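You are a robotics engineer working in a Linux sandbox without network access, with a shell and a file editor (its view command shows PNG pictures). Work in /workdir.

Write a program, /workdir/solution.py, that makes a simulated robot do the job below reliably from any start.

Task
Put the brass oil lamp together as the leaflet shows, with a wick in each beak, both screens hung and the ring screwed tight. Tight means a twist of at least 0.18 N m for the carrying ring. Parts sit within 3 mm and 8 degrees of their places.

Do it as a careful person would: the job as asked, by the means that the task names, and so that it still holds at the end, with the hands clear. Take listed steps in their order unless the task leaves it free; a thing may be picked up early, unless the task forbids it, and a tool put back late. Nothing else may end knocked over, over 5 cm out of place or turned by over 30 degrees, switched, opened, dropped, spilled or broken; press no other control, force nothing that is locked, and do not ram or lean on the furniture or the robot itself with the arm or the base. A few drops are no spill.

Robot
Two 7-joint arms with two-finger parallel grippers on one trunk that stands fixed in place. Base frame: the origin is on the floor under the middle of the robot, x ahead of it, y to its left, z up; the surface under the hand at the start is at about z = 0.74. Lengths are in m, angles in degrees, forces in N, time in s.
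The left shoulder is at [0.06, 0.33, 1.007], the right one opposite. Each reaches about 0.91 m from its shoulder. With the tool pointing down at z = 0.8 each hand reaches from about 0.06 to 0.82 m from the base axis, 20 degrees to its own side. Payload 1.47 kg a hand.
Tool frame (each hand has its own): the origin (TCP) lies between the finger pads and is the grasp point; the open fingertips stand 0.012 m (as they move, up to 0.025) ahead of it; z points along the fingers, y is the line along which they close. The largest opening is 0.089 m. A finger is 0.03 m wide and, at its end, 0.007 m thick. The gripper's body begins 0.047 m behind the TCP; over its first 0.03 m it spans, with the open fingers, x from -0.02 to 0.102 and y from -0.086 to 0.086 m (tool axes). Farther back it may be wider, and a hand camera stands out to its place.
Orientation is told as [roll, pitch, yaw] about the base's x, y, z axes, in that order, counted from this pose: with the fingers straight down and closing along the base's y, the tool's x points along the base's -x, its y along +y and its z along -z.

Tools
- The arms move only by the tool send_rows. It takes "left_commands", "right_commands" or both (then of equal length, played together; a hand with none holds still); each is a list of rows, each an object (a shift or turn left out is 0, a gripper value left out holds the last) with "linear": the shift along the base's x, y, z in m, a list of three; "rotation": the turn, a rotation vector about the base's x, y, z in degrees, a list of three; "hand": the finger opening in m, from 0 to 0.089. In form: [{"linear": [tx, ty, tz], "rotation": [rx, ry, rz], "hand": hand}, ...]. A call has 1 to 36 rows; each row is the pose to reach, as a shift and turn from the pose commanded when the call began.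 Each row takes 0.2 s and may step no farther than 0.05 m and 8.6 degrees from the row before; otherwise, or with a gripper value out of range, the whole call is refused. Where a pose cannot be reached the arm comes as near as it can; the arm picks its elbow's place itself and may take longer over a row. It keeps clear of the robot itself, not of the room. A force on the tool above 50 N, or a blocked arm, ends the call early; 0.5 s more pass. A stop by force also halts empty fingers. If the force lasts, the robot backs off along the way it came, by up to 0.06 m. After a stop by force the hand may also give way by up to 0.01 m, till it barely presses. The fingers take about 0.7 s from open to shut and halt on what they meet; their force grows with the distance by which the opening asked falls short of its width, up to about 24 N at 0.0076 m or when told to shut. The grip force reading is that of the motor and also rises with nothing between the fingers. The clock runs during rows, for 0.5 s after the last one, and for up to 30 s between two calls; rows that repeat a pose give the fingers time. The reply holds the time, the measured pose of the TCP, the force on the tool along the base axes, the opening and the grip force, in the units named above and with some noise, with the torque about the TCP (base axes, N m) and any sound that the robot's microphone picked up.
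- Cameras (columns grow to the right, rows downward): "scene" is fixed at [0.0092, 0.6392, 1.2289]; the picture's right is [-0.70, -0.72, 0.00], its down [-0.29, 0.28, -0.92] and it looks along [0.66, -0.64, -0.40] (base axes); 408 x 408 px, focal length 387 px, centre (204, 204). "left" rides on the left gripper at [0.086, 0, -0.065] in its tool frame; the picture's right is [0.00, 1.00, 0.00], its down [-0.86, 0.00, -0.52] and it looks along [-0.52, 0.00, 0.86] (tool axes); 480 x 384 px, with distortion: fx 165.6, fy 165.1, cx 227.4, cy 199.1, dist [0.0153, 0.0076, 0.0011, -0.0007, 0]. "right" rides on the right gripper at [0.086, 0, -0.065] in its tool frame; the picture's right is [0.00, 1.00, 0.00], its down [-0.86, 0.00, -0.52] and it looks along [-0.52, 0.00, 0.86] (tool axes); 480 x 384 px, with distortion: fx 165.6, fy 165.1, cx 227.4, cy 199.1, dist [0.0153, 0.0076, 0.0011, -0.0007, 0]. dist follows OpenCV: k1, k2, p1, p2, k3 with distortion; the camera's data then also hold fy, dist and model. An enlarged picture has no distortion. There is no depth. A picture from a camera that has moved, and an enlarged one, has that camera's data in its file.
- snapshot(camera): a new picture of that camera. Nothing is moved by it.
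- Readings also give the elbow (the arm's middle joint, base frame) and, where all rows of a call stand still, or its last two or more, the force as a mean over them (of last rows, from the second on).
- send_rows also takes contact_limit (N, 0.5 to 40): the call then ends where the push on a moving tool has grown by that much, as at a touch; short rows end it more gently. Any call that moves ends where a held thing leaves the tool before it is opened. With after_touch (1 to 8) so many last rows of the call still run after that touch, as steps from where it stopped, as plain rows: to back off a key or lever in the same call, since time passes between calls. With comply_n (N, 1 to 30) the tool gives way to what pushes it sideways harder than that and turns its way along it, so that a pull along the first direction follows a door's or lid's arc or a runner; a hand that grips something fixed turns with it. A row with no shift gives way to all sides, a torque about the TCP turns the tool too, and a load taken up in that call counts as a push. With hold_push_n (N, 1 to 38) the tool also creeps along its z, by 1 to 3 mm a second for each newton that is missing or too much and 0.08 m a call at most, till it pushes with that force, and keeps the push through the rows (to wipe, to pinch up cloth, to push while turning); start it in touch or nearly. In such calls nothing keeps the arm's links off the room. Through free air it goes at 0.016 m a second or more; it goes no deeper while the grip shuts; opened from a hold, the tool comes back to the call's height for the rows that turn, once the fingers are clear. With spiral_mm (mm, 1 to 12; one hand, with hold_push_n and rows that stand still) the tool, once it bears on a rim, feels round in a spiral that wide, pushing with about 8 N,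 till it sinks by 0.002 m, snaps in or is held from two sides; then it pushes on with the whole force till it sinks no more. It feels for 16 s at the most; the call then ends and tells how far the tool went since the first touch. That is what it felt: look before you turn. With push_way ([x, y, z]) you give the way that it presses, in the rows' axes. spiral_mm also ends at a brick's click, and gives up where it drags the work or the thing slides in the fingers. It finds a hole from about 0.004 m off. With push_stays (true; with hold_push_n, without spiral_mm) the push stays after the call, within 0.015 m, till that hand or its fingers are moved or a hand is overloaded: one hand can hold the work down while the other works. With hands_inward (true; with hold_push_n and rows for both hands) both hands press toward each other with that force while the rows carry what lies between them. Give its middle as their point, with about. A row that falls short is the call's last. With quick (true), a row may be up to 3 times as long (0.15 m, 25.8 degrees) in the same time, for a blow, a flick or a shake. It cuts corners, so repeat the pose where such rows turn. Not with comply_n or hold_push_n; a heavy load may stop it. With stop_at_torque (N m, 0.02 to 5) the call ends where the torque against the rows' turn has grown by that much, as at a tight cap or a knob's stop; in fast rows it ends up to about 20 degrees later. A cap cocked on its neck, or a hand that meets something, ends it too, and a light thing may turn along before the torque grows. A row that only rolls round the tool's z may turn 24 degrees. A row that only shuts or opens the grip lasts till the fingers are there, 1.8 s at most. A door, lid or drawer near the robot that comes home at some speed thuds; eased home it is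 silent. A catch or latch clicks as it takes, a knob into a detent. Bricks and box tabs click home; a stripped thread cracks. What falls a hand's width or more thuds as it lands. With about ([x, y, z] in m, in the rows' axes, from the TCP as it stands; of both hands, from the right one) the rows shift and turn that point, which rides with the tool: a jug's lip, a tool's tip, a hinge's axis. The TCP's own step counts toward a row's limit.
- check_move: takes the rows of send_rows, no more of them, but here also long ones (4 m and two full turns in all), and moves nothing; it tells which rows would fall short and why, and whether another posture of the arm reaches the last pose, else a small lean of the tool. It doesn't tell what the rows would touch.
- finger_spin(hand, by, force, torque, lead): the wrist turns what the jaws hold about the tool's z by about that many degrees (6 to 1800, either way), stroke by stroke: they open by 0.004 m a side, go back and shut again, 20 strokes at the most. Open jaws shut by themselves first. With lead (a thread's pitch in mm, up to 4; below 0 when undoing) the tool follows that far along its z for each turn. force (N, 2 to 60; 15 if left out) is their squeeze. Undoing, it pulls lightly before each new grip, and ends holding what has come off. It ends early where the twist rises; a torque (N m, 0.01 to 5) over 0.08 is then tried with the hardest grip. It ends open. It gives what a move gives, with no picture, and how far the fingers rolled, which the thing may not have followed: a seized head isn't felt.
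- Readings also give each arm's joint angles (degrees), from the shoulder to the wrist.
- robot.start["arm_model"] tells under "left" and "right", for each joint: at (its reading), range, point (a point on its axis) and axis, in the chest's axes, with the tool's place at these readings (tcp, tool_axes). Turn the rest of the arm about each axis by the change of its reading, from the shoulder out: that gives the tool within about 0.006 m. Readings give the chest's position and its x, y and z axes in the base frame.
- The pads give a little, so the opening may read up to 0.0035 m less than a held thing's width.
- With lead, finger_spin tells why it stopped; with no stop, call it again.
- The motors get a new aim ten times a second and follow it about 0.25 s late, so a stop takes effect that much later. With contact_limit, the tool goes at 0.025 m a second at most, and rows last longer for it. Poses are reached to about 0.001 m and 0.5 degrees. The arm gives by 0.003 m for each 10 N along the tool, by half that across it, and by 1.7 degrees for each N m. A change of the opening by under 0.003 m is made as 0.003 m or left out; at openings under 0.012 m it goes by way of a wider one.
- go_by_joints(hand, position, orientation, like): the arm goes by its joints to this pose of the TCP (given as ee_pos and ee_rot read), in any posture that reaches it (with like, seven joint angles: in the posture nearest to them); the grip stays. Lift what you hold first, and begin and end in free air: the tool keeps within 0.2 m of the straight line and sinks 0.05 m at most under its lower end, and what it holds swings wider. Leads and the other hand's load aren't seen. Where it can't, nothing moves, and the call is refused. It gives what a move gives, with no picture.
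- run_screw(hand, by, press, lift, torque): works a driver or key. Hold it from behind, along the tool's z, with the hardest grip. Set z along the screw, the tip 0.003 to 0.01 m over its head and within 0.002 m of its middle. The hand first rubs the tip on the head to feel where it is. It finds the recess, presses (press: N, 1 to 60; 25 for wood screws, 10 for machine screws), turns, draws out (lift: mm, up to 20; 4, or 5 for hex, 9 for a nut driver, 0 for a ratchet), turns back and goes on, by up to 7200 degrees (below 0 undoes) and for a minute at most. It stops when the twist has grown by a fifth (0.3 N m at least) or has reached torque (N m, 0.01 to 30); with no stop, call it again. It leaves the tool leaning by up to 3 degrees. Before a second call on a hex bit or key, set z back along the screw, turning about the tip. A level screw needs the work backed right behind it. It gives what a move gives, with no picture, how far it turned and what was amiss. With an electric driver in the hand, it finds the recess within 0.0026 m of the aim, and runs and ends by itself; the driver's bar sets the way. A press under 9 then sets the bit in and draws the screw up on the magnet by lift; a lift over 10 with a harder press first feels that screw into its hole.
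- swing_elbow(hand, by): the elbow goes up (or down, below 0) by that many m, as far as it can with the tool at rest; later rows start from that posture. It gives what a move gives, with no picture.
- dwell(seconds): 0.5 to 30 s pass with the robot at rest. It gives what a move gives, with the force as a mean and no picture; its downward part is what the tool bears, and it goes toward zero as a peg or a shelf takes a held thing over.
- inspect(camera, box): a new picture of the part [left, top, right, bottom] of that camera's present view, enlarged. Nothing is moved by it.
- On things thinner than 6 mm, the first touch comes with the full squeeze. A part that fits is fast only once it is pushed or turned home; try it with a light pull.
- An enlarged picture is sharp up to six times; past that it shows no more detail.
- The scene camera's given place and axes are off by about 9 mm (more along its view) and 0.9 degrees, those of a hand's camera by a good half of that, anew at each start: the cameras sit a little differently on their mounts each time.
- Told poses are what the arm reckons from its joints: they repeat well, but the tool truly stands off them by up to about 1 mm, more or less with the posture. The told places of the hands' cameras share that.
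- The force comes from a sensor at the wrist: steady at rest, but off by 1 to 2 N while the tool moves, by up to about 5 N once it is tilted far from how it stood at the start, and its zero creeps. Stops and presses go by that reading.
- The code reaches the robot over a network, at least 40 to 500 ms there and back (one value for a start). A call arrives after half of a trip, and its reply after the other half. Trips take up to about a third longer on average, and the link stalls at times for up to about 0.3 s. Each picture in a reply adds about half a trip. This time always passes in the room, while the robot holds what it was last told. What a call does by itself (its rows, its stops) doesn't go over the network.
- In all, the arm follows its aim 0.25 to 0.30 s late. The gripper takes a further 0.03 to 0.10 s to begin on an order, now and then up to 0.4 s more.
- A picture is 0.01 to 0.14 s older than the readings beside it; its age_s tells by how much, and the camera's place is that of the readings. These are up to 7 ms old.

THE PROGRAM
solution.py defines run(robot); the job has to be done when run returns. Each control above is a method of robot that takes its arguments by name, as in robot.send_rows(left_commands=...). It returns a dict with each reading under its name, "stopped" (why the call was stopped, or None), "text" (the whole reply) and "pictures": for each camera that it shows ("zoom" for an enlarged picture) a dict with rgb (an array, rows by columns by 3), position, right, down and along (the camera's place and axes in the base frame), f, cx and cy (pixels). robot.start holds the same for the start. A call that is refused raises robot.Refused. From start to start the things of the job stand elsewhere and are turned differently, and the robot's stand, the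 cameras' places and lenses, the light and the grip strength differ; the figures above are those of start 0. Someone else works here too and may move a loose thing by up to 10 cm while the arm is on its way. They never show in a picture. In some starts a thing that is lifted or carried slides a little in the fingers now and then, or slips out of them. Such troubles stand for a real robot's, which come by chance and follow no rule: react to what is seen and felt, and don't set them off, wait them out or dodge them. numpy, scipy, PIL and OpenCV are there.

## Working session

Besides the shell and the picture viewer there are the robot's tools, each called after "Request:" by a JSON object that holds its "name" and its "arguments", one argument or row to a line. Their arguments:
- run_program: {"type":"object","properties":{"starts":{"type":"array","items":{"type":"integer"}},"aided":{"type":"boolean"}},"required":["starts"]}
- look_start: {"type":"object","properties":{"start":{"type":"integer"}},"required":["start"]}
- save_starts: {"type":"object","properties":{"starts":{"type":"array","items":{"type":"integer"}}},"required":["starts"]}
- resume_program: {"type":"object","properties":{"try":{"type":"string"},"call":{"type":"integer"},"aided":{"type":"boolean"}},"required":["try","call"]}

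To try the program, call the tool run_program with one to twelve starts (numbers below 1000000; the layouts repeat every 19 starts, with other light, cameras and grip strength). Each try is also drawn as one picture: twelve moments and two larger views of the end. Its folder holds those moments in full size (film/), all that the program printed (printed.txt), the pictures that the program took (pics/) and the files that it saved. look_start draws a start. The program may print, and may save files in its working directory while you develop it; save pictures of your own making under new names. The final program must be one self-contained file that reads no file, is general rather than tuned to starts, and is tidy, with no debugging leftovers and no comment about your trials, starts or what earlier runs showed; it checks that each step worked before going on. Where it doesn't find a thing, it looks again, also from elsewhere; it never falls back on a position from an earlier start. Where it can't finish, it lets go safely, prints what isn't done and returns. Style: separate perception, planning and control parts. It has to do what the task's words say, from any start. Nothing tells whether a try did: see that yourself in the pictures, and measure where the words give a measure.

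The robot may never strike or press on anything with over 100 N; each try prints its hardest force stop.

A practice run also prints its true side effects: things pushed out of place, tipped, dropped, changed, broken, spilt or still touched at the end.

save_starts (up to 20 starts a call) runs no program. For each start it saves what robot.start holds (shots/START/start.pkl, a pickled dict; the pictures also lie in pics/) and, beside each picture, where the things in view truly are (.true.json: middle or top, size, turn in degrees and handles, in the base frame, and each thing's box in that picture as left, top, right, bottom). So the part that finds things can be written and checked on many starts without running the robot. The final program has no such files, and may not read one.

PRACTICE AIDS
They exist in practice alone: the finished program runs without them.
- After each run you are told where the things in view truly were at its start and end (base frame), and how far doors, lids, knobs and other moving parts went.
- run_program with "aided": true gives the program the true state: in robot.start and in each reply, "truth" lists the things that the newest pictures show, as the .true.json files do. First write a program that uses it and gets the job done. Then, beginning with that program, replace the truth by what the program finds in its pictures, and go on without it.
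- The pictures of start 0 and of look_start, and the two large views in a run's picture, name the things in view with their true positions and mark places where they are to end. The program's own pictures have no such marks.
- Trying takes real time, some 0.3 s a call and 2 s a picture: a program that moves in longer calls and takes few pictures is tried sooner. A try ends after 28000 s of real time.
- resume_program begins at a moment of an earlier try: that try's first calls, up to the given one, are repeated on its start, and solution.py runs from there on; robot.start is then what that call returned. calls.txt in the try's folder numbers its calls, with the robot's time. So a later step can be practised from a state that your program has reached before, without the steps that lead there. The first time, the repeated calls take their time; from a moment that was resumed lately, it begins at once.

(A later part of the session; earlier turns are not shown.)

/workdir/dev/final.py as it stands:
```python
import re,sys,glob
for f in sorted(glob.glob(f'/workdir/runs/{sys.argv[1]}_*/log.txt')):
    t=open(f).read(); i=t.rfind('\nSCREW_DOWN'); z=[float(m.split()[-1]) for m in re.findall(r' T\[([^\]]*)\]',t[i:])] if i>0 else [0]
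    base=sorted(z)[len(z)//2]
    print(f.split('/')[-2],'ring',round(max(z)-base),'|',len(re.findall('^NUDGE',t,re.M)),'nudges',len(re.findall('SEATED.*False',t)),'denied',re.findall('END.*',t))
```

Request:
{"name": "run_program", "arguments": {
  "starts": [237,238,239,240,241,242,243,244,245,246,247,248]
}}

```text
start 237: the program ran to its end; ended at 1087 s after 487 calls; force stops 0; side effects: none; picture: runs/043_start237/film.png
truly, at the start (base frame, m): lamp foot middle [0.451, -0.079, 0.844], turned -31.0 degrees; lamp baluster middle [0.351, 0.137, 0.759], turned 35.0 degrees; drip dish middle [0.748, -0.094, 0.75], turned -134.0 degrees; brass bead middle [0.371, 0.035, 0.75], turned -91.0 degrees; oil font middle [0.546, 0.298, 0.755], turned -90.0 degrees; wick holder middle [0.407, -0.258, 0.757], turned -74.0 degrees; wick holder middle [0.382, -0.211, 0.757], turned 137.0 degrees; wick holder middle [0.618, -0.192, 0.757], turned -86.0 degrees; wick holder middle [0.523, -0.424, 0.757], turned -51.0 degrees; domed cover middle [0.597, 0.011, 0.753], turned -111.0 degrees; screen arm middle [0.523, -0.29, 0.751], turned 93.0 degrees; lamp screen middle [0.651, -0.249, 0.759], turned 171.0 degrees; lamp screen middle [0.462, -0.561, 0.746], turned 102.0 degrees; carrying ring middle [0.562, -0.52, 0.748], turned 106.0 degrees; wick stand middle [0.372, -0.4, 0.753], turned -90.0 degrees; screen rest middle [0.6, -0.295, 0.772], turned -99.0 degrees
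truly, at the end (base frame, m): lamp foot middle [0.436, -0.141, 0.844], turned -32.0 degrees; lamp baluster middle [0.436, -0.142, 0.799], turned -87.0 degrees; drip dish middle [0.435, -0.141, 0.828], turned -57.0 degrees; brass bead middle [0.435, -0.141, 0.848], turned -101.0 degrees; oil font middle [0.436, -0.142, 0.873], turned -62.0 degrees; wick holder middle [0.459, -0.186, 0.893], turned -60.0 degrees; wick holder middle [0.413, -0.098, 0.893], turned 98.0 degrees; wick holder middle [0.48, -0.118, 0.893], turned -4.0 degrees; wick holder middle [0.392, -0.166, 0.893], turned -13.0 degrees; domed cover middle [0.436, -0.141, 0.901], turned -113.0 degrees; screen arm middle [0.436, -0.141, 0.925], turned -62.0 degrees; lamp screen middle [0.399, -0.073, 0.916], turned 118.0 degrees; lamp screen middle [0.473, -0.21, 0.916], turned -62.0 degrees; carrying ring middle [0.436, -0.141, 0.965], turned -110.0 degrees; wick stand middle [0.372, -0.4, 0.753], turned -90.0 degrees
Trying again: the lamp is not where it was.
The lamp is put together.

start 238: the program ran to its end; ended at 1025 s after 468 calls; force stops 0; side effects: none; picture: runs/043_start238/film.png
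truly, at the start (base frame, m): lamp foot middle [0.596, -0.062, 0.844], turned 157.0 degrees; lamp baluster middle [0.404, 0.116, 0.759], turned 78.0 degrees; drip dish middle [0.572, 0.171, 0.75], turned 173.0 degrees; brass bead middle [0.31, 0.247, 0.75], turned -112.0 degrees; oil font middle [0.398, 0.376, 0.755], turned 103.0 degrees; wick holder middle [0.286, -0.074, 0.757], turned -61.0 degrees; wick holder middle [0.326, -0.047, 0.757], turned -3.0 degrees; wick holder middle [0.441, -0.473, 0.757], turned -10.0 degrees; wick holder middle [0.327, -0.083, 0.757], turned -23.0 degrees; domed cover middle [0.441, -0.019, 0.753], turned 36.0 degrees; screen arm middle [0.583, -0.44, 0.751], turned -163.0 degrees; lamp screen middle [0.479, -0.281, 0.746], turned 135.0 degrees; lamp screen middle [0.409, -0.2, 0.758], turned -85.0 degrees; carrying ring middle [0.624, -0.193, 0.748], turned 72.0 degrees; wick stand middle [0.322, -0.3, 0.753], turned -90.0 degrees; screen rest middle [0.537, -0.25, 0.772], turned -90.0 degrees
truly, at the end (base frame, m): lamp foot middle [0.479, -0.001, 0.844], turned 167.0 degrees; lamp baluster middle [0.48, -0.001, 0.799], turned -3.0 degrees; drip dish middle [0.479, -0.001, 0.828], turned -12.0 degrees; brass bead middle [0.48, -0.001, 0.848], turned 4.0 degrees; oil font middle [0.48, -0.001, 0.873], turned 128.0 degrees; wick holder middle [0.511, -0.04, 0.893], turned -43.0 degrees; wick holder middle [0.44, -0.031, 0.893], turned -12.0 degrees; wick holder middle [0.518, 0.03, 0.893], turned 45.0 degrees; wick holder middle [0.449, 0.038, 0.893], turned 12.0 degrees; domed cover middle [0.48, -0.001, 0.901], turned 37.0 degrees; screen arm middle [0.48, -0.001, 0.925], turned 128.0 degrees; lamp screen middle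 [0.432, 0.06, 0.916], turned 128.0 degrees; lamp screen middle [0.528, -0.063, 0.916], turned -52.0 degrees; carrying ring middle [0.479, -0.001, 0.965], turned -80.0 degrees; wick stand middle [0.322, -0.3, 0.753], turned -90.0 degrees; screen rest middle [0.532, -0.254, 0.772], turned -89.0 degrees
The lamp is put together.

start 239: the program ran to its end; ended at 976 s after 539 calls; force stops 0; side effects: none; picture: runs/043_start239/film.png
truly, at the start (base frame, m): lamp foot middle [0.605, 0.08, 0.844], turned -7.0 degrees; lamp baluster middle [0.461, -0.09, 0.759], turned -54.0 degrees; drip dish middle [0.689, 0.305, 0.75], turned 35.0 degrees; brass bead middle [0.499, 0.19, 0.75], turned 11.0 degrees; oil font middle [0.487, 0.322, 0.755], turned 144.0 degrees; wick holder middle [0.42, -0.224, 0.757], turned 165.0 degrees; wick holder middle [0.445, -0.464, 0.757], turned -7.0 degrees; wick holder middle [0.359, -0.482, 0.757], turned -96.0 degrees; wick holder middle [0.402, -0.459, 0.757], turned -153.0 degrees; domed cover middle [0.77, -0.05, 0.753], turned 96.0 degrees; screen arm middle [0.625, -0.394, 0.751], turned -119.0 degrees; lamp screen middle [0.523, -0.242, 0.758], turned 18.0 degrees; lamp screen middle [0.511, -0.167, 0.746], turned -149.0 degrees; carrying ring middle [0.684, -0.12, 0.748], turned -83.0 degrees; wick stand middle [0.422, -0.35, 0.753], turned -90.0 degrees; screen rest middle [0.567, -0.227, 0.772], turned -72.0 degrees
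truly, at the end (base frame, m): lamp foot middle [0.426, 0.021, 0.844], turned -1.0 degrees; lamp baluster middle [0.426, 0.021, 0.799], turned -88.0 degrees; drip dish middle [0.425, 0.021, 0.828], turned 6.0 degrees; brass bead middle [0.426, 0.021, 0.848], turned 169.0 degrees; oil font middle [0.426, 0.021, 0.873], turned 133.0 degrees; wick holder middle [0.461, -0.015, 0.893], turned -156.0 degrees; wick holder middle [0.393, 0.058, 0.893], turned -169.0 degrees; wick holder middle [0.463, 0.055, 0.893], turned -25.0 degrees; wick holder middle [0.39, -0.013, 0.893], turned -3.0 degrees; domed cover middle [0.426, 0.021, 0.901], turned 141.0 degrees; screen arm middle [0.426, 0.021, 0.925], turned -47.0 degrees; lamp screen middle [0.478, -0.036, 0.916], turned -47.0 degrees; lamp screen middle [0.373, 0.079, 0.916], turned 133.0 degrees; carrying ring middle [0.426, 0.021, 0.965], turned -99.0 degrees; wick stand middle [0.422, -0.35, 0.753], turned -90.0 degrees
Trying again: the drip dish is not where it was.
Trying again: the wick holder is not seen in its seat.
The lamp is put together.

start 240: the program ran to its end; ended at 832 s after 438 calls; force stops 0; side effects: none; picture: runs/043_start240/film.png
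truly, at the start (base frame, m): lamp foot middle [0.493, -0.077, 0.844], turned -91.0 degrees; lamp baluster middle [0.45, 0.216, 0.759], turned 60.0 degrees; drip dish middle [0.482, 0.096, 0.75], turned 166.0 degrees; brass bead middle [0.613, 0.235, 0.75], turned -65.0 degrees; oil font middle [0.395, 0.385, 0.755], turned 101.0 degrees; wick holder middle [0.401, -0.255, 0.757], turned -169.0 degrees; wick holder middle [0.44, -0.196, 0.757], turned -136.0 degrees; wick holder middle [0.399, -0.143, 0.757], turned -46.0 degrees; wick holder middle [0.28, -0.447, 0.757], turned -64.0 degrees; domed cover middle [0.339, -0.056, 0.753], turned 158.0 degrees; screen arm middle [0.6, -0.203, 0.751], turned 97.0 degrees; lamp screen middle [0.29, -0.106, 0.746], turned 170.0 degrees; lamp screen middle [0.452, -0.27, 0.749], turned -135.0 degrees; carrying ring middle [0.546, -0.536, 0.748], turned 8.0 degrees; wick stand middle [0.322, -0.35, 0.753], turned -90.0 degrees; screen rest middle [0.511, -0.323, 0.772], turned -105.0 degrees
truly, at the end (base frame, m): lamp foot middle [0.49, -0.042, 0.844], turned -92.0 degrees; lamp baluster middle [0.49, -0.043, 0.799], turned 103.0 degrees; drip dish middle [0.49, -0.043, 0.828], turned 22.0 degrees; brass bead middle [0.489, -0.043, 0.848], turned -153.0 degrees; oil font middle [0.49, -0.042, 0.873], turned 128.0 degrees; wick holder middle [0.46, -0.003, 0.893], turned -148.0 degrees; wick holder middle [0.53, -0.012, 0.893], turned -120.0 degrees; wick holder middle [0.521, -0.082, 0.893], turned -25.0 degrees; wick holder middle [0.451, -0.073, 0.893], turned 167.0 degrees; domed cover middle [0.49, -0.043, 0.901], turned 167.0 degrees; screen arm middle [0.49, -0.043, 0.925], turned -53.0 degrees; lamp screen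 middle [0.537, -0.105, 0.916], turned -53.0 degrees; lamp screen middle [0.443, 0.02, 0.916], turned 127.0 degrees; carrying ring middle [0.49, -0.042, 0.965], turned -102.0 degrees; wick stand middle [0.322, -0.35, 0.753], turned -90.0 degrees; screen rest middle [0.511, -0.323, 0.772], turned -105.0 degrees
The lamp is put together.

start 241: the program ran to its end; ended at 855 s after 457 calls; force stops 0; side effects: none; picture: runs/043_start241/film.png
truly, at the start (base frame, m): lamp foot middle [0.728, -0.033, 0.844], turned 2.0 degrees; lamp baluster middle [0.46, 0.252, 0.759], turned 131.0 degrees; drip dish middle [0.581, 0.141, 0.75], turned -20.0 degrees; brass bead middle [0.419, 0.026, 0.75], turned 141.0 degrees; oil font middle [0.562, 0.368, 0.755], turned -115.0 degrees; wick holder middle [0.699, -0.162, 0.757], turned 161.0 degrees; wick holder middle [0.489, -0.008, 0.757], turned 73.0 degrees; wick holder middle [0.526, -0.101, 0.757], turned 39.0 degrees; wick holder middle [0.476, -0.157, 0.757], turned -149.0 degrees; domed cover middle [0.432, 0.168, 0.753], turned 20.0 degrees; screen arm middle [0.461, -0.497, 0.751], turned 172.0 degrees; lamp screen middle [0.542, -0.033, 0.746], turned -51.0 degrees; lamp screen middle [0.703, -0.447, 0.758], turned -61.0 degrees; carrying ring middle [0.735, -0.229, 0.748], turned 72.0 degrees; wick stand middle [0.422, -0.3, 0.753], turned -90.0 degrees; screen rest middle [0.637, -0.25, 0.772], turned -90.0 degrees
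truly, at the end (base frame, m): lamp foot middle [0.446, 0.136, 0.844], turned 5.0 degrees; lamp baluster middle [0.447, 0.136, 0.799], turned 133.0 degrees; drip dish middle [0.446, 0.136, 0.828], turned -77.0 degrees; brass bead middle [0.446, 0.136, 0.848], turned 163.0 degrees; oil font middle [0.446, 0.136, 0.873], turned -131.0 degrees; wick holder middle [0.413, 0.098, 0.893], turned -167.0 degrees; wick holder middle [0.483, 0.103, 0.893], turned 83.0 degrees; wick holder middle [0.479, 0.173, 0.893], turned 62.0 degrees; wick holder middle [0.408, 0.168, 0.893], turned -121.0 degrees; domed cover middle [0.446, 0.135, 0.901], turned 22.0 degrees; screen arm middle [0.446, 0.136, 0.925], turned -40.0 degrees; lamp screen middle [0.505, 0.085, 0.916], turned -40.0 degrees; lamp screen middle [0.386, 0.187, 0.916], turned 140.0 degrees; carrying ring middle [0.446, 0.136, 0.965], turned 91.0 degrees; wick stand middle [0.422, -0.3, 0.753], turned -90.0 degrees
The lamp is put together.

start 242: the program ran to its end; ended at 902 s after 434 calls; force stops 0; side effects: none; picture: runs/043_start242/film.png
truly, at the start (base frame, m): lamp foot middle [0.563, -0.077, 0.844], turned -89.0 degrees; lamp baluster middle [0.564, 0.228, 0.759], turned -88.0 degrees; drip dish middle [0.588, 0.112, 0.75], turned -117.0 degrees; brass bead middle [0.472, 0.054, 0.75], turned -7.0 degrees; oil font middle [0.624, 0.372, 0.755], turned 165.0 degrees; wick holder middle [0.625, -0.206, 0.757], turned -105.0 degrees; wick holder middle [0.751, -0.212, 0.757], turned 138.0 degrees; wick holder middle [0.423, -0.272, 0.757], turned -41.0 degrees; wick holder middle [0.415, -0.05, 0.757], turned 9.0 degrees; domed cover middle [0.865, 0.108, 0.753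], turned -63.0 degrees; screen arm middle [0.594, -0.326, 0.751], turned 79.0 degrees; lamp screen middle [0.743, -0.28, 0.746], turned 56.0 degrees; lamp screen middle [0.726, -0.341, 0.756], turned 91.0 degrees; carrying ring middle [0.712, -0.482, 0.748], turned 145.0 degrees; wick stand middle [0.472, -0.3, 0.753], turned -90.0 degrees; screen rest middle [0.687, -0.25, 0.772], turned -90.0 degrees
truly, at the end (base frame, m): lamp foot middle [0.517, -0.021, 0.844], turned -97.0 degrees; lamp baluster middle [0.516, -0.021, 0.799], turned 177.0 degrees; drip dish middle [0.516, -0.02, 0.828], turned 26.0 degrees; brass bead middle [0.516, -0.02, 0.848], turned -36.0 degrees; oil font middle [0.516, -0.02, 0.873], turned 121.0 degrees; wick holder middle [0.559, 0.005, 0.893], turned -71.0 degrees; wick holder middle [0.491, 0.022, 0.893], turned -111.0 degrees; wick holder middle [0.474, -0.046, 0.893], turned -11.0 degrees; wick holder middle [0.542, -0.063, 0.893], turned 111.0 degrees; domed cover middle [0.517, -0.02, 0.901], turned -8.0 degrees; screen arm middle [0.517, -0.02, 0.925], turned 121.0 degrees; lamp screen middle [0.557, -0.087, 0.916], turned -59.0 degrees; lamp screen middle [0.477, 0.047, 0.916], turned 121.0 degrees; carrying ring middle [0.517, -0.021, 0.965], turned -99.0 degrees; wick stand middle [0.472, -0.3, 0.753], turned -90.0 degrees
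The lamp is put together.

start 243: the program ran to its end; ended at 804 s after 414 calls; force stops 0; side effects: none; picture: runs/043_start243/film.png
truly, at the start (base frame, m): lamp foot middle [0.347, -0.14, 0.844], turned -110.0 degrees; lamp baluster middle [0.32, 0.007, 0.759], turned 18.0 degrees; drip dish middle [0.633, 0.019, 0.75], turned 71.0 degrees; brass bead middle [0.467, -0.16, 0.75], turned -25.0 degrees; oil font middle [0.419, 0.176, 0.755], turned 1.0 degrees; wick holder middle [0.482, -0.043, 0.757], turned 112.0 degrees; wick holder middle [0.447, -0.37, 0.757], turned 155.0 degrees; wick holder middle [0.273, -0.265, 0.757], turned -16.0 degrees; wick holder middle [0.469, -0.217, 0.757], turned 18.0 degrees; domed cover middle [0.407, 0.013, 0.753], turned -7.0 degrees; screen arm middle [0.386, -0.358, 0.751], turned -85.0 degrees; lamp screen middle [0.513, -0.525, 0.746], turned 178.0 degrees; lamp screen middle [0.591, -0.117, 0.758], turned 6.0 degrees; carrying ring middle [0.589, -0.446, 0.748], turned -122.0 degrees; screen rest middle [0.537, -0.3, 0.772], turned -90.0 degrees; wick stand middle [0.322, -0.35, 0.753], turned -90.0 degrees
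truly, at the end (base frame, m): lamp foot middle [0.348, -0.14, 0.844], turned -110.0 degrees; lamp baluster middle [0.347, -0.141, 0.799], turned -8.0 degrees; drip dish middle [0.348, -0.141, 0.828], turned 1.0 degrees; brass bead middle [0.347, -0.14, 0.848], turned -48.0 degrees; oil font middle [0.348, -0.14, 0.873], turned -57.0 degrees; wick holder middle [0.375, -0.182, 0.893], turned 104.0 degrees; wick holder middle [0.39, -0.113, 0.893], turned 131.0 degrees; wick holder middle [0.307, -0.167, 0.893], turned 135.0 degrees; wick holder middle [0.321, -0.098, 0.893], turned 9.0 degrees; domed cover middle [0.348, -0.14, 0.901], turned -23.0 degrees; screen arm middle [0.348, -0.14, 0.925], turned 122.0 degrees; lamp screen middle [0.39, -0.205, 0.916], turned -58.0 degrees; lamp screen middle [0.306, -0.073, 0.916], turned 122.0 degrees; carrying ring middle [0.348, -0.14, 0.965], turned -120.0 degrees; wick stand middle [0.322, -0.35, 0.753], turned -90.0 degrees; screen rest middle [0.537, -0.3, 0.772], turned -90.0 degrees
The lamp is put together.

start 244: the program ran to its end; ended at 926 s after 486 calls; force stops 0; side effects: none; picture: runs/043_start244/film.png
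truly, at the start (base frame, m): lamp foot middle [0.625, -0.173, 0.844], turned -7.0 degrees; lamp baluster middle [0.581, -0.041, 0.759], turned -155.0 degrees; drip dish middle [0.677, 0.111, 0.75], turned -8.0 degrees; brass bead middle [0.486, -0.067, 0.75], turned -43.0 degrees; oil font middle [0.512, 0.234, 0.755], turned -118.0 degrees; wick holder middle [0.468, -0.389, 0.757], turned -60.0 degrees; wick holder middle [0.461, -0.354, 0.757], turned 95.0 degrees; wick holder middle [0.656, -0.516, 0.757], turned 4.0 degrees; wick holder middle [0.402, -0.46, 0.757], turned 5.0 degrees; domed cover middle [0.802, 0.209, 0.753], turned 95.0 degrees; screen arm middle [0.765, -0.324, 0.751], turned -91.0 degrees; lamp screen middle [0.722, -0.272, 0.758], turned 175.0 degrees; lamp screen middle [0.711, -0.071, 0.758], turned -99.0 degrees; carrying ring middle [0.536, -0.5, 0.748], turned -177.0 degrees; wick stand middle [0.422, -0.35, 0.753], turned -90.0 degrees; screen rest middle [0.667, -0.329, 0.772], turned -96.0 degrees
truly, at the end (base frame, m): lamp foot middle [0.42, -0.054, 0.844], turned -3.0 degrees; lamp baluster middle [0.42, -0.054, 0.799], turned 148.0 degrees; drip dish middle [0.42, -0.054, 0.828], turned 179.0 degrees; brass bead middle [0.42, -0.054, 0.848], turned -165.0 degrees; oil font middle [0.42, -0.054, 0.873], turned -144.0 degrees; wick holder middle [0.38, -0.084, 0.893], turned 66.0 degrees; wick holder middle [0.46, -0.025, 0.893], turned 132.0 degrees; wick holder middle [0.45, -0.095, 0.893], turned -24.0 degrees; wick holder middle [0.391, -0.015, 0.893], turned -139.0 degrees; domed cover middle [0.42, -0.055, 0.901], turned 105.0 degrees; screen arm middle [0.42, -0.054, 0.925], turned -53.0 degrees; lamp screen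 middle [0.373, 0.008, 0.916], turned 127.0 degrees; lamp screen middle [0.467, -0.117, 0.916], turned -53.0 degrees; carrying ring middle [0.42, -0.054, 0.965], turned -112.0 degrees; wick stand middle [0.422, -0.35, 0.753], turned -90.0 degrees
Trying again: the bead slipped out of the fingers.
The lamp is put together.

start 245: the program ran to its end; ended at 863 s after 454 calls; force stops 0; side effects: none; picture: runs/043_start245/film.png
truly, at the start (base frame, m): lamp foot middle [0.705, -0.174, 0.844], turned -59.0 degrees; lamp baluster middle [0.415, 0.179, 0.759], turned 129.0 degrees; drip dish middle [0.633, 0.062, 0.75], turned -10.0 degrees; brass bead middle [0.502, 0.274, 0.75], turned -178.0 degrees; oil font middle [0.465, 0.057, 0.755], turned -64.0 degrees; wick holder middle [0.437, -0.35, 0.759], turned -23.0 degrees; wick holder middle [0.502, -0.491, 0.757], turned 179.0 degrees; wick holder middle [0.368, -0.108, 0.757], turned -59.0 degrees; wick holder middle [0.461, -0.146, 0.757], turned -38.0 degrees; domed cover middle [0.578, 0.212, 0.753], turned 122.0 degrees; screen arm middle [0.668, -0.598, 0.751], turned -19.0 degrees; lamp screen middle [0.723, -0.417, 0.758], turned 71.0 degrees; lamp screen middle [0.626, -0.49, 0.746], turned 31.0 degrees; carrying ring middle [0.519, -0.274, 0.748], turned 129.0 degrees; wick stand middle [0.418, -0.365, 0.753], turned -82.0 degrees; screen rest middle [0.637, -0.35, 0.772], turned -90.0 degrees
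truly, at the end (base frame, m): lamp foot middle [0.471, 0.006, 0.844], turned -60.0 degrees; lamp baluster middle [0.471, 0.005, 0.799], turned 64.0 degrees; drip dish middle [0.471, 0.006, 0.828], turned 45.0 degrees; brass bead middle [0.47, 0.006, 0.848], turned 97.0 degrees; oil font middle [0.47, 0.006, 0.873], turned -49.0 degrees; wick holder middle [0.503, -0.032, 0.893], turned 57.0 degrees; wick holder middle [0.508, 0.038, 0.893], turned -117.0 degrees; wick holder middle [0.438, 0.044, 0.893], turned -45.0 degrees; wick holder middle [0.433, -0.026, 0.893], turned -17.0 degrees; domed cover middle [0.471, 0.005, 0.901], turned 101.0 degrees; screen arm middle [0.47, 0.006, 0.925], turned -49.0 degrees; lamp screen middle [0.419, 0.065, 0.916], turned 131.0 degrees; lamp screen middle [0.521, -0.053, 0.916], turned -49.0 degrees; carrying ring middle [0.471, 0.006, 0.965], turned -94.0 degrees; wick stand middle [0.416, -0.365, 0.753], turned -81.0 degrees
The lamp is put together.

start 246: the program ran to its end; ended at 1065 s after 590 calls; force stops 0; side effects: none; picture: runs/043_start246/film.png
truly, at the start (base frame, m): lamp foot middle [0.609, -0.153, 0.844], turned -95.0 degrees; lamp baluster middle [0.496, -0.207, 0.759], turned -89.0 degrees; drip dish middle [0.514, 0.059, 0.75], turned -70.0 degrees; brass bead middle [0.481, -0.13, 0.75], turned -40.0 degrees; oil font middle [0.519, 0.304, 0.755], turned 51.0 degrees; wick holder middle [0.541, -0.522, 0.757], turned -167.0 degrees; wick holder middle [0.699, -0.392, 0.757], turned 23.0 degrees; wick holder middle [0.418, -0.193, 0.757], turned 53.0 degrees; wick holder middle [0.45, -0.227, 0.757], turned 166.0 degrees; domed cover middle [0.797, 0.075, 0.753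], turned 162.0 degrees; screen arm middle [0.515, -0.338, 0.751], turned 81.0 degrees; lamp screen middle [0.605, -0.587, 0.746], turned -4.0 degrees; lamp screen middle [0.58, -0.313, 0.747], turned 138.0 degrees; carrying ring middle [0.477, -0.592, 0.748], turned -31.0 degrees; wick stand middle [0.422, -0.4, 0.753], turned -90.0 degrees; screen rest middle [0.63, -0.324, 0.772], turned -88.0 degrees
truly, at the end (base frame, m): lamp foot middle [0.495, 0.002, 0.844], turned -100.0 degrees; lamp baluster middle [0.496, 0.002, 0.799], turned -149.0 degrees; drip dish middle [0.496, 0.002, 0.828], turned -64.0 degrees; brass bead middle [0.495, 0.002, 0.848], turned 149.0 degrees; oil font middle [0.495, 0.002, 0.873], turned 37.0 degrees; wick holder middle [0.456, -0.028, 0.893], turned -115.0 degrees; wick holder middle [0.535, 0.033, 0.893], turned 83.0 degrees; wick holder middle [0.526, -0.037, 0.893], turned 65.0 degrees; wick holder middle [0.465, 0.042, 0.893], turned -176.0 degrees; domed cover middle [0.496, 0.002, 0.901], turned 169.0 degrees; screen arm middle [0.495, 0.002, 0.925], turned 128.0 degrees; lamp screen middle [0.448, 0.064, 0.916], turned 128.0 degrees; lamp screen middle [0.543, -0.06, 0.916], turned -52.0 degrees; carrying ring middle [0.495, 0.002, 0.965], turned 84.0 degrees; wick stand middle [0.422, -0.4, 0.753], turned -90.0 degrees
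Trying again: the bead slipped out of the fingers.
Trying again: the oil font slipped out of the fingers.
Trying again: the screen arm slipped out of the fingers.
The lamp is put together.

start 247: the program ran to its end; ended at 775 s after 426 calls; force stops 0; side effects: none; picture: runs/043_start247/film.png
truly, at the start (base frame, m): lamp foot middle [0.744, -0.048, 0.844], turned -88.0 degrees; lamp baluster middle [0.87, 0.082, 0.759], turned 124.0 degrees; drip dish middle [0.667, 0.102, 0.75], turned -98.0 degrees; brass bead middle [0.64, -0.112, 0.75], turned 13.0 degrees; oil font middle [0.484, 0.035, 0.755], turned 56.0 degrees; wick holder middle [0.618, -0.514, 0.757], turned -165.0 degrees; wick holder middle [0.728, -0.139, 0.757], turned -88.0 degrees; wick holder middle [0.444, -0.466, 0.747], turned 17.0 degrees; wick holder middle [0.761, -0.381, 0.757], turned -130.0 degrees; domed cover middle [0.618, 0.414, 0.753], turned -74.0 degrees; screen arm middle [0.661, -0.472, 0.751], turned 175.0 degrees; lamp screen middle [0.555, -0.11, 0.746], turned 170.0 degrees; lamp screen middle [0.541, -0.205, 0.746], turned 154.0 degrees; carrying ring middle [0.601, -0.318, 0.748], turned 21.0 degrees; wick stand middle [0.46, -0.34, 0.753], turned -99.0 degrees; screen rest middle [0.687, -0.3, 0.772], turned -90.0 degrees
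truly, at the end (base frame, m): lamp foot middle [0.477, 0.012, 0.844], turned -89.0 degrees; lamp baluster middle [0.478, 0.012, 0.799], turned -149.0 degrees; drip dish middle [0.477, 0.013, 0.828], turned 76.0 degrees; brass bead middle [0.478, 0.012, 0.848], turned -164.0 degrees; oil font middle [0.477, 0.013, 0.873], turned 127.0 degrees; wick holder middle [0.516, 0.043, 0.893], turned -102.0 degrees; wick holder middle [0.437, -0.017, 0.893], turned -68.0 degrees; wick holder middle [0.507, -0.026, 0.893], turned 158.0 degrees; wick holder middle [0.446, 0.053, 0.893], turned -17.0 degrees; domed cover middle [0.477, 0.013, 0.901], turned -125.0 degrees; screen arm middle [0.477, 0.012, 0.925], turned -52.0 degrees; lamp screen middle [0.43, 0.074, 0.916], turned 128.0 degrees; lamp screen middle [0.525, -0.049, 0.916], turned -52.0 degrees; carrying ring middle [0.477, 0.012, 0.965], turned -98.0 degrees; wick stand middle [0.46, -0.34, 0.753], turned -99.0 degrees
The lamp is put together.

start 248: the program ran to its end; ended at 996 s after 474 calls; force stops 0; side effects: none; picture: runs/043_start248/film.png
truly, at the start (base frame, m): lamp foot middle [0.65, -0.189, 0.844], turned -1.0 degrees; lamp baluster middle [0.516, 0.337, 0.759], turned 121.0 degrees; drip dish middle [0.621, 0.05, 0.75], turned -101.0 degrees; brass bead middle [0.446, 0.053, 0.75], turned 145.0 degrees; oil font middle [0.398, 0.169, 0.755], turned 93.0 degrees; wick holder middle [0.494, -0.036, 0.757], turned -113.0 degrees; wick holder middle [0.394, -0.286, 0.747], turned -128.0 degrees; wick holder middle [0.536, -0.586, 0.757], turned -89.0 degrees; wick holder middle [0.364, -0.258, 0.757], turned 177.0 degrees; domed cover middle [0.684, 0.181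, 0.753], turned 94.0 degrees; screen arm middle [0.465, -0.184, 0.751], turned 98.0 degrees; lamp screen middle [0.676, -0.059, 0.746], turned 133.0 degrees; lamp screen middle [0.443, -0.27, 0.746], turned 113.0 degrees; carrying ring middle [0.593, -0.539, 0.748], turned -72.0 degrees; wick stand middle [0.372, -0.4, 0.753], turned -90.0 degrees; screen rest middle [0.557, -0.384, 0.772], turned -105.0 degrees
truly, at the end (base frame, m): lamp foot middle [0.37, -0.104, 0.844], turned 6.0 degrees; lamp baluster middle [0.37, -0.105, 0.799], turned -3.0 degrees; drip dish middle [0.37, -0.104, 0.828], turned -107.0 degrees; brass bead middle [0.37, -0.104, 0.848], turned 138.0 degrees; oil font middle [0.369, -0.104, 0.873], turned 35.0 degrees; wick holder middle [0.34, -0.064, 0.893], turned -134.0 degrees; wick holder middle [0.41, -0.076, 0.893], turned -70.0 degrees; wick holder middle [0.328, -0.133, 0.893], turned -18.0 degrees; wick holder middle [0.397, -0.145, 0.893], turned 170.0 degrees; domed cover middle [0.37, -0.105, 0.901], turned 48.0 degrees; screen arm middle [0.37, -0.104, 0.925], turned 125.0 degrees; lamp screen middle [0.414, -0.169, 0.916], turned -55.0 degrees; lamp screen middle [0.325, -0.04, 0.916], turned 125.0 degrees; carrying ring middle [0.37, -0.104, 0.965], turned -121.0 degrees; wick stand middle [0.372, -0.4, 0.753], turned -90.0 degrees; screen rest middle [0.557, -0.384, 0.772], turned -105.0 degrees
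Trying again: the screen slipped out of the fingers.
The lamp is put together.
```

```bash
cd /workdir; python3 dev/final.py 043; for d in runs/043*; do echo == $d; grep -n "MISHAP in [^m]\|STOCK m\|^REST\|^NUDGE\|SEATED.*False\|NO LAMP\|TRACE\|>> " $d/log.txt | cut -c1-170; done
```

```text
043_start237 ring 32 | 0 nudges 0 denied ['END cpu 111 calls 487']
043_start238 ring 28 | 0 nudges 0 denied ['END cpu 154 calls 468']
043_start239 ring 30 | 0 nudges 1 denied ['END cpu 173 calls 539']
043_start240 ring 30 | 0 nudges 0 denied ['END cpu 114 calls 438']
043_start241 ring 33 | 0 nudges 0 denied ['END cpu 116 calls 457']
043_start242 ring 32 | 0 nudges 0 denied ['END cpu 105 calls 434']
043_start243 ring 29 | 0 nudges 0 denied ['END cpu 112 calls 414']
043_start244 ring 37 | 0 nudges 0 denied ['END cpu 117 calls 486']
043_start245 ring 29 | 0 nudges 0 denied ['END cpu 110 calls 454']
043_start246 ring 29 | 0 nudges 0 denied ['END cpu 155 calls 590']
043_start247 ring 34 | 0 nudges 0 denied ['END cpu 83 calls 426']
043_start248 ring 33 | 0 nudges 0 denied ['END cpu 114 calls 474']
== runs/043_start237
37:STOCK missing []
57:LOCATE#2 baluster d[-1.2 -0.1  2.4] r[-0.   0.1  0. ] s0.67/122 | foot [0. 0.] NO LAMP
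58:MISHAP in put_on the lamp is not where it was
112:REST#19 baluster n4 [433.3 114.4 759. ] t0 m0.84 []
114:STOCK missing [] baluster[433.3 114.4 759. ]t0
== runs/043_start238
34:STOCK missing []
457:REST#63 screen n4 [ 479.  -282.2  747.1] t67 m0.90 []
485:REST#66 screen n4 [ 335.9 -131.8  746.9] t68 m0.96 []
== runs/043_start239
36:STOCK missing []
99:MISHAP in pick the drip dish is not where it was
138:REST#24 drip dish n4 [605.3 282.8 750. ] t0 m0.93 []
140:STOCK missing [] dish[605.3 282.8 750. ]t0
483:REST#75 screen n4 [ 511.1 -166.7  745.9] t67 m0.79 []
514:REST#78 screen n4 [ 435.5 -189.8  745.1] t67 m0.83 []
653:SEATED wick holder False d[ 0.  0. -0.] r[-0.  0.  0.] s0.19/4
665:MISHAP in last_look the wick holder is not seen in its seat
699:STOCK missing []
== runs/043_start240
34:STOCK missing []
== runs/043_start241
36:STOCK missing []
== runs/043_start242
38:STOCK missing []
== runs/043_start243
34:STOCK missing []
== runs/043_start244
36:STOCK missing []
89:REST#17 bead n4 [486.2 -65.8 750. ] t0 m0.95 []
91:STOCK missing [] bead[486.2 -65.8 750. ]t0
== runs/043_start245
39:STOCK missing []
314:REST#41 wick holder n4 [ 437.3 -348.8  758.3] t97 m0.62 []
== runs/043_start246
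37:STOCK missing []
205:REST#31 bead n4 [ 472.9 -111.1  752. ] t81 m0.97 []
207:STOCK missing [] bead[ 472.9 -111.1  753.4]t81
258:MISHAP in put_on the oil font slipped out of the fingers
298:REST#51 oil font n4 [567.1 276.2 754.9] t0 m0.92 []
300:STOCK missing [] font[567.1 276.2 755. ]t0
545:REST#90 screen arm n4 [ 558. -346.  751.] t0 m0.92 []
555:REST#91 screen n4 [ 590.3 -305.7  747. ] t68 m0.86 []
557:STOCK missing [] arm[ 558. -346.  751.]t0 screen[ 590.3 -305.7  747.6]t68
== runs/043_start247
37:STOCK missing []
== runs/043_start248
37:STOCK missing []
450:REST#63 screen n4 [633.2  -7.4 745.2] t67 m0.97 []
452:STOCK missing [] screen[633.2  -7.4 746.8]t67
```

View /workdir/runs/043_start239/film.png

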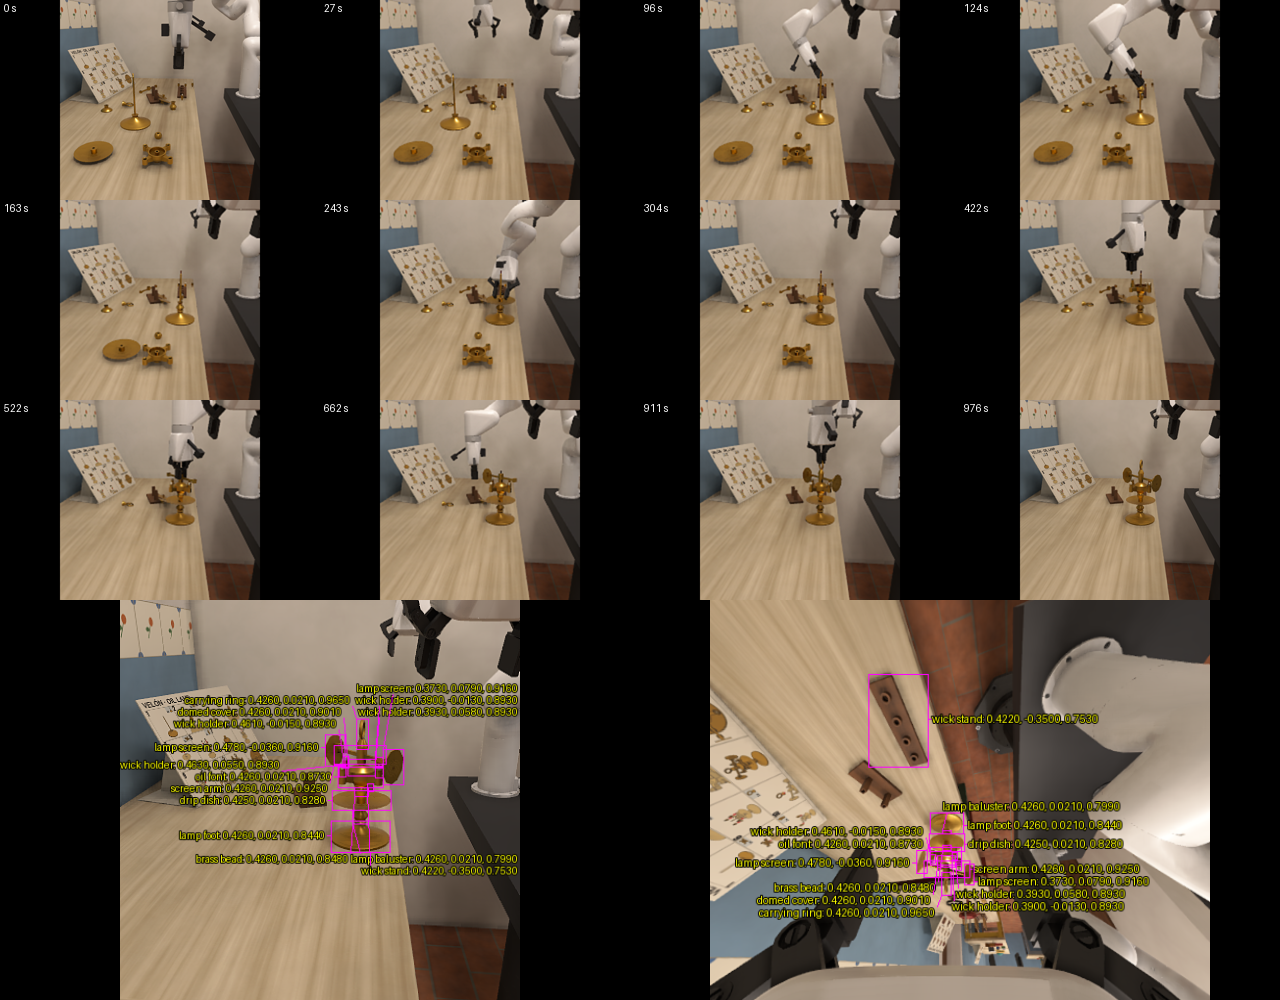

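```bash
cd /workdir; sed -n 640,760p runs/043_start239/log.txt | grep -v " zoom \| joints " | cut -c1-170; echo; sed -n 640,666p runs/043_start239/log.txt | cut -c1-150; echo; sed -n 38,60p runs/043_start237/log.txt | cut -c1-170; echo; grep -n "SLID\|MISHAP\|left the\|NO LAMP" runs/043_start246/log.txt runs/043_start244/log.txt runs/043_start248/log.txt | cut -c1-260
```

```text
LAMP#88 | foot [-0.1  0.5] | font -0.1 | arm -0.2 
SEATED carrying ring True d[ 0.4  0.3 -1.2] r[ 0.8 -0.8  0.6] s0.87/245
LAST_LOOK 
  497 t924 l rows n=1 P[ 309.9  380.  1110.3] F[ 0.4  0.1 -0.5] T[-2.  2.  2.] g88.4 
LAMP#89 | foot [ 1.3 -0.3] | font -0.1 | arm -1.1 
SEATED wick holder True d[-0.1  0.  -0.1] r[-0. -0. -0.] s0.67/6
SEATED wick holder True d[-0.1  0.  -0. ] r[-0. -0.  0.] s0.45/9
SEATED wick holder True d[-0.  -0.   0.1] r[-0.  0.  0.] s0.84/7
SEATED wick holder False d[ 0.  0. -0.] r[-0.  0.  0.] s0.19/4
SEATED wick holder None d[-0.6  1.6  0.5] r[ 0.1  0.  -0.7] s0.90/48
SEATED screen True d[ 0.1 -0.2 -0.8] r[0.5 0.3 1.9] s0.95/60
SEATED screen True d[-1.2  0.1 -0.2] r[ 0.  -0.5  2.6] s0.94/54
MISHAP in last_look the wick holder is not seen in its seat
TAKE_STOCK 
LAMP#93 | foot [0.3 0.3] | font 0.3 | arm -1.6 
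SEATED wick holder True d[ 0.  0. -0.] r[-0.  0.  0.] s0.00/0
STOCK missing []
LAST_LOOK 
LAMP#94 | foot [-0.  -0.1] | font 0.4 | arm -0.0 
SEATED wick holder True d[-0.1  0.  -0.1] r[-0. -0. -0.] s0.75/8
SEATED wick holder True d[-0.  0. -0.] r[-0.  0.  0.] s0.44/9
SEATED wick holder True d[ 0.  0. -0.] r[ 0.  -0.1  0. ] s0.83/8
SEATED wick holder True d[ 0.  0. -0.] r[-0.  0.  0.] s0.00/0
SEATED screen True d[ 0.1 -0.2 -0.8] r[0.4 0.4 1.4] s0.84/63
SEATED screen True d[-1.2  0.2 -0.3] r[ 0.1 -0.5  2.7] s0.94/54
END cpu 173 calls 539

  494 t921 l zoom [181, 163, 271, 235] 
  495 t921 r zoom [185, 240, 265, 304] 
LAMP#88 | foot [-0.1  0.5] | font -0.1 | arm -0.2 
SEATED carrying ring True d[ 0.4  0.3 -1.2] r[ 0.8 -0.8  0.6] s0.87/245
LAST_LOOK 
  496 t923 l joints  P[ 309.5  380.  1109.7] F[-0.1 -0.2 -0.6] T[ 2. -2.  4.] g21.6 
  497 t924 l rows n=1 P[ 309.9  380.  1110.3] F[ 0.4  0.1 -0.5] T[-2.  2.  2.] g88.4 
  498 t924 l zoom [142, 174, 302, 302] 
  499 t924 r zoom [149, 183, 299, 303] 
LAMP#89 | foot [ 1.3 -0.3] | font -0.1 | arm -1.1 
SEATED wick holder True d[-0.1  0.  -0.1] r[-0. -0. -0.] s0.67/6
SEATED wick holder True d[-0.1  0.  -0. ] r[-0. -0.  0.] s0.45/9
SEATED wick holder True d[-0.  -0.   0.1] r[-0.  0.  0.] s0.84/7
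SEATED wick holder False d[ 0.  0. -0.] r[-0.  0.  0.] s0.19/4
  500 t927 r joints  P[ 350.   -71.1 1032.3] F[ 0.  -0.3  0.2] T[ 4. -3.  2.] g88.4 
  501 t927 r zoom [184, 167, 264, 231] 
  502 t934 r joints  P[ 390.3  -14.  1049. ] F[ 0.4 -0.2  0.3] T[2. 4. 5.] g88.4 
  503 t934 r zoom [186, 169, 266, 233] 
  504 t936 r joints dq [-13.1   0.   13.3   0.2  -0.3  -0.1   0.5] P[ 349.    44.3 1031.9] F[ 0.2 -0.3  0. ] T[5. 2. 1.] g88.4 
  505 t936 r zoom [184, 167, 264, 231] 
  506 t939 r joints  P[ 435.2   -4.7 1042.2] F[ 0.1 -0.1  0.2] T[1. 1. 3.] g88.4 
  507 t939 r zoom [185, 168, 265, 232] 
SEATED wick holder None d[-0.6  1.6  0.5] r[ 0.1  0.  -0.7] s0.90/48
SEATED screen True d[ 0.1 -0.2 -0.8] r[0.5 0.3 1.9] s0.95/60
SEATED screen True d[-1.2  0.1 -0.2] r[ 0.  -0.5  2.6] s0.94/54
MISHAP in last_look the wick holder is not seen in its seat
TAKE_STOCK 

MAKE_ROOM 
MOUNT_NEXT baluster
PICK <right grip [1] cost 0.1 at [358.8 140.3 790.4] z[-0.6 -0.1 -0.8]> 
  36 t93 l joints  P[ 310.4  379.7 1110.4] F[-0.5  0.3 -1.3] T[-8. -7.  1.] g88.8 
  37 t95 r rows n=1 P[ 500.1 -405.2 1060.5] F[-0.3 -0.1  0.2] T[ 1. -6. -1.] g40.3 
  38 t97 r joints  P[357.8 141.6 874.7] F[-0.1  0.3 -0.6] T[-7.  1.  1.] g40.3 
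  39 t97 r zoom [165, 68, 305, 180] 
CONFIRM baluster True d[ 2.6 -0.   0. ] r[ 0. -0. -0.]
  40 t101 r rows n=13 contact_limit=4 P[362.3 138.7 828.9] F[ 0.3  0.  -0.1] T[-3.  2. -2.] g40.3 
  41 t101 r zoom [163, 113, 303, 225] 
CONFIRM baluster True d[-0.1 -0.1  0. ] r[-0. -0. -0.]
  42 t105 r rows n=13 contact_limit=4 P[361.3 140.6 791.2] F[-0.1 -0.1 -0.4] T[-4.  0.  0.] g40.3 
  43 t107 r rows n=1 P[361.2 140.5 790.2] F[ 0.5  0.2 -0.5] T[-7.  3.  1.] g22.1 
  44 t110 r rows n=9 P[361.3 140.2 875.9] F[ 0.2  0.  -1.5] T[-4.  2. -2.] g22.1 
PUT_ON <right grip [] cost 0.0 at [457.6 -73.5 830.2] z[-0.5 -0.3 -0.8]> 
  45 t112 r joints  P[ 297.1   38.8 1099.8] F[ 0.1  0.  -1.5] T[-4.  0.  0.] g22.1 
  46 t114 r joints  P[ 457.8  -74.  1024.3] F[ 0.1  0.1 -1.5] T[-5.  1. -1.] g22.1 
  47 t114 r zoom [120, 87, 355, 275] 
  48 t114 l zoom [186, 247, 266, 311] 
LOCATE#2 baluster d[-1.2 -0.1  2.4] r[-0.   0.1  0. ] s0.67/122 | foot [0. 0.] NO LAMP
MISHAP in put_on the lamp is not where it was
MISHAP in mount_next the lamp is not where it was
UNLOAD right 

runs/043_start246/log.txt:162:MISHAP in mount_next the bead slipped out of the fingers
runs/043_start246/log.txt:258:MISHAP in put_on the oil font slipped out of the fingers
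runs/043_start246/log.txt:259:MISHAP in mount_next the oil font slipped out of the fingers
runs/043_start246/log.txt:505:MISHAP in mount_next the screen arm slipped out of the fingers
runs/043_start246/log.txt:575:SLID screen arm d[-0.1 -0.4 -1. ] r[-0.3 -0.4 -7.5] sup 0.63/250
runs/043_start244/log.txt:52:MISHAP in make_room the bead slipped out of the fingers
runs/043_start244/log.txt:502:SLID screen d[ 0.3 -0.2  2.5] r[-1.5  4.8 -0.1] sup 0.67/228
runs/043_start248/log.txt:352:SLID cover d[0.4 0.8 0.4] r[-2.   0.7 -0.2] sup 0.79/149
runs/043_start248/log.txt:410:MISHAP in mount_next the screen slipped out of the fingers
runs/043_start248/log.txt:502:SLID screen d[0.3 0.6 0.9] r[0.7 1.  0.4] sup 0.74/135
```

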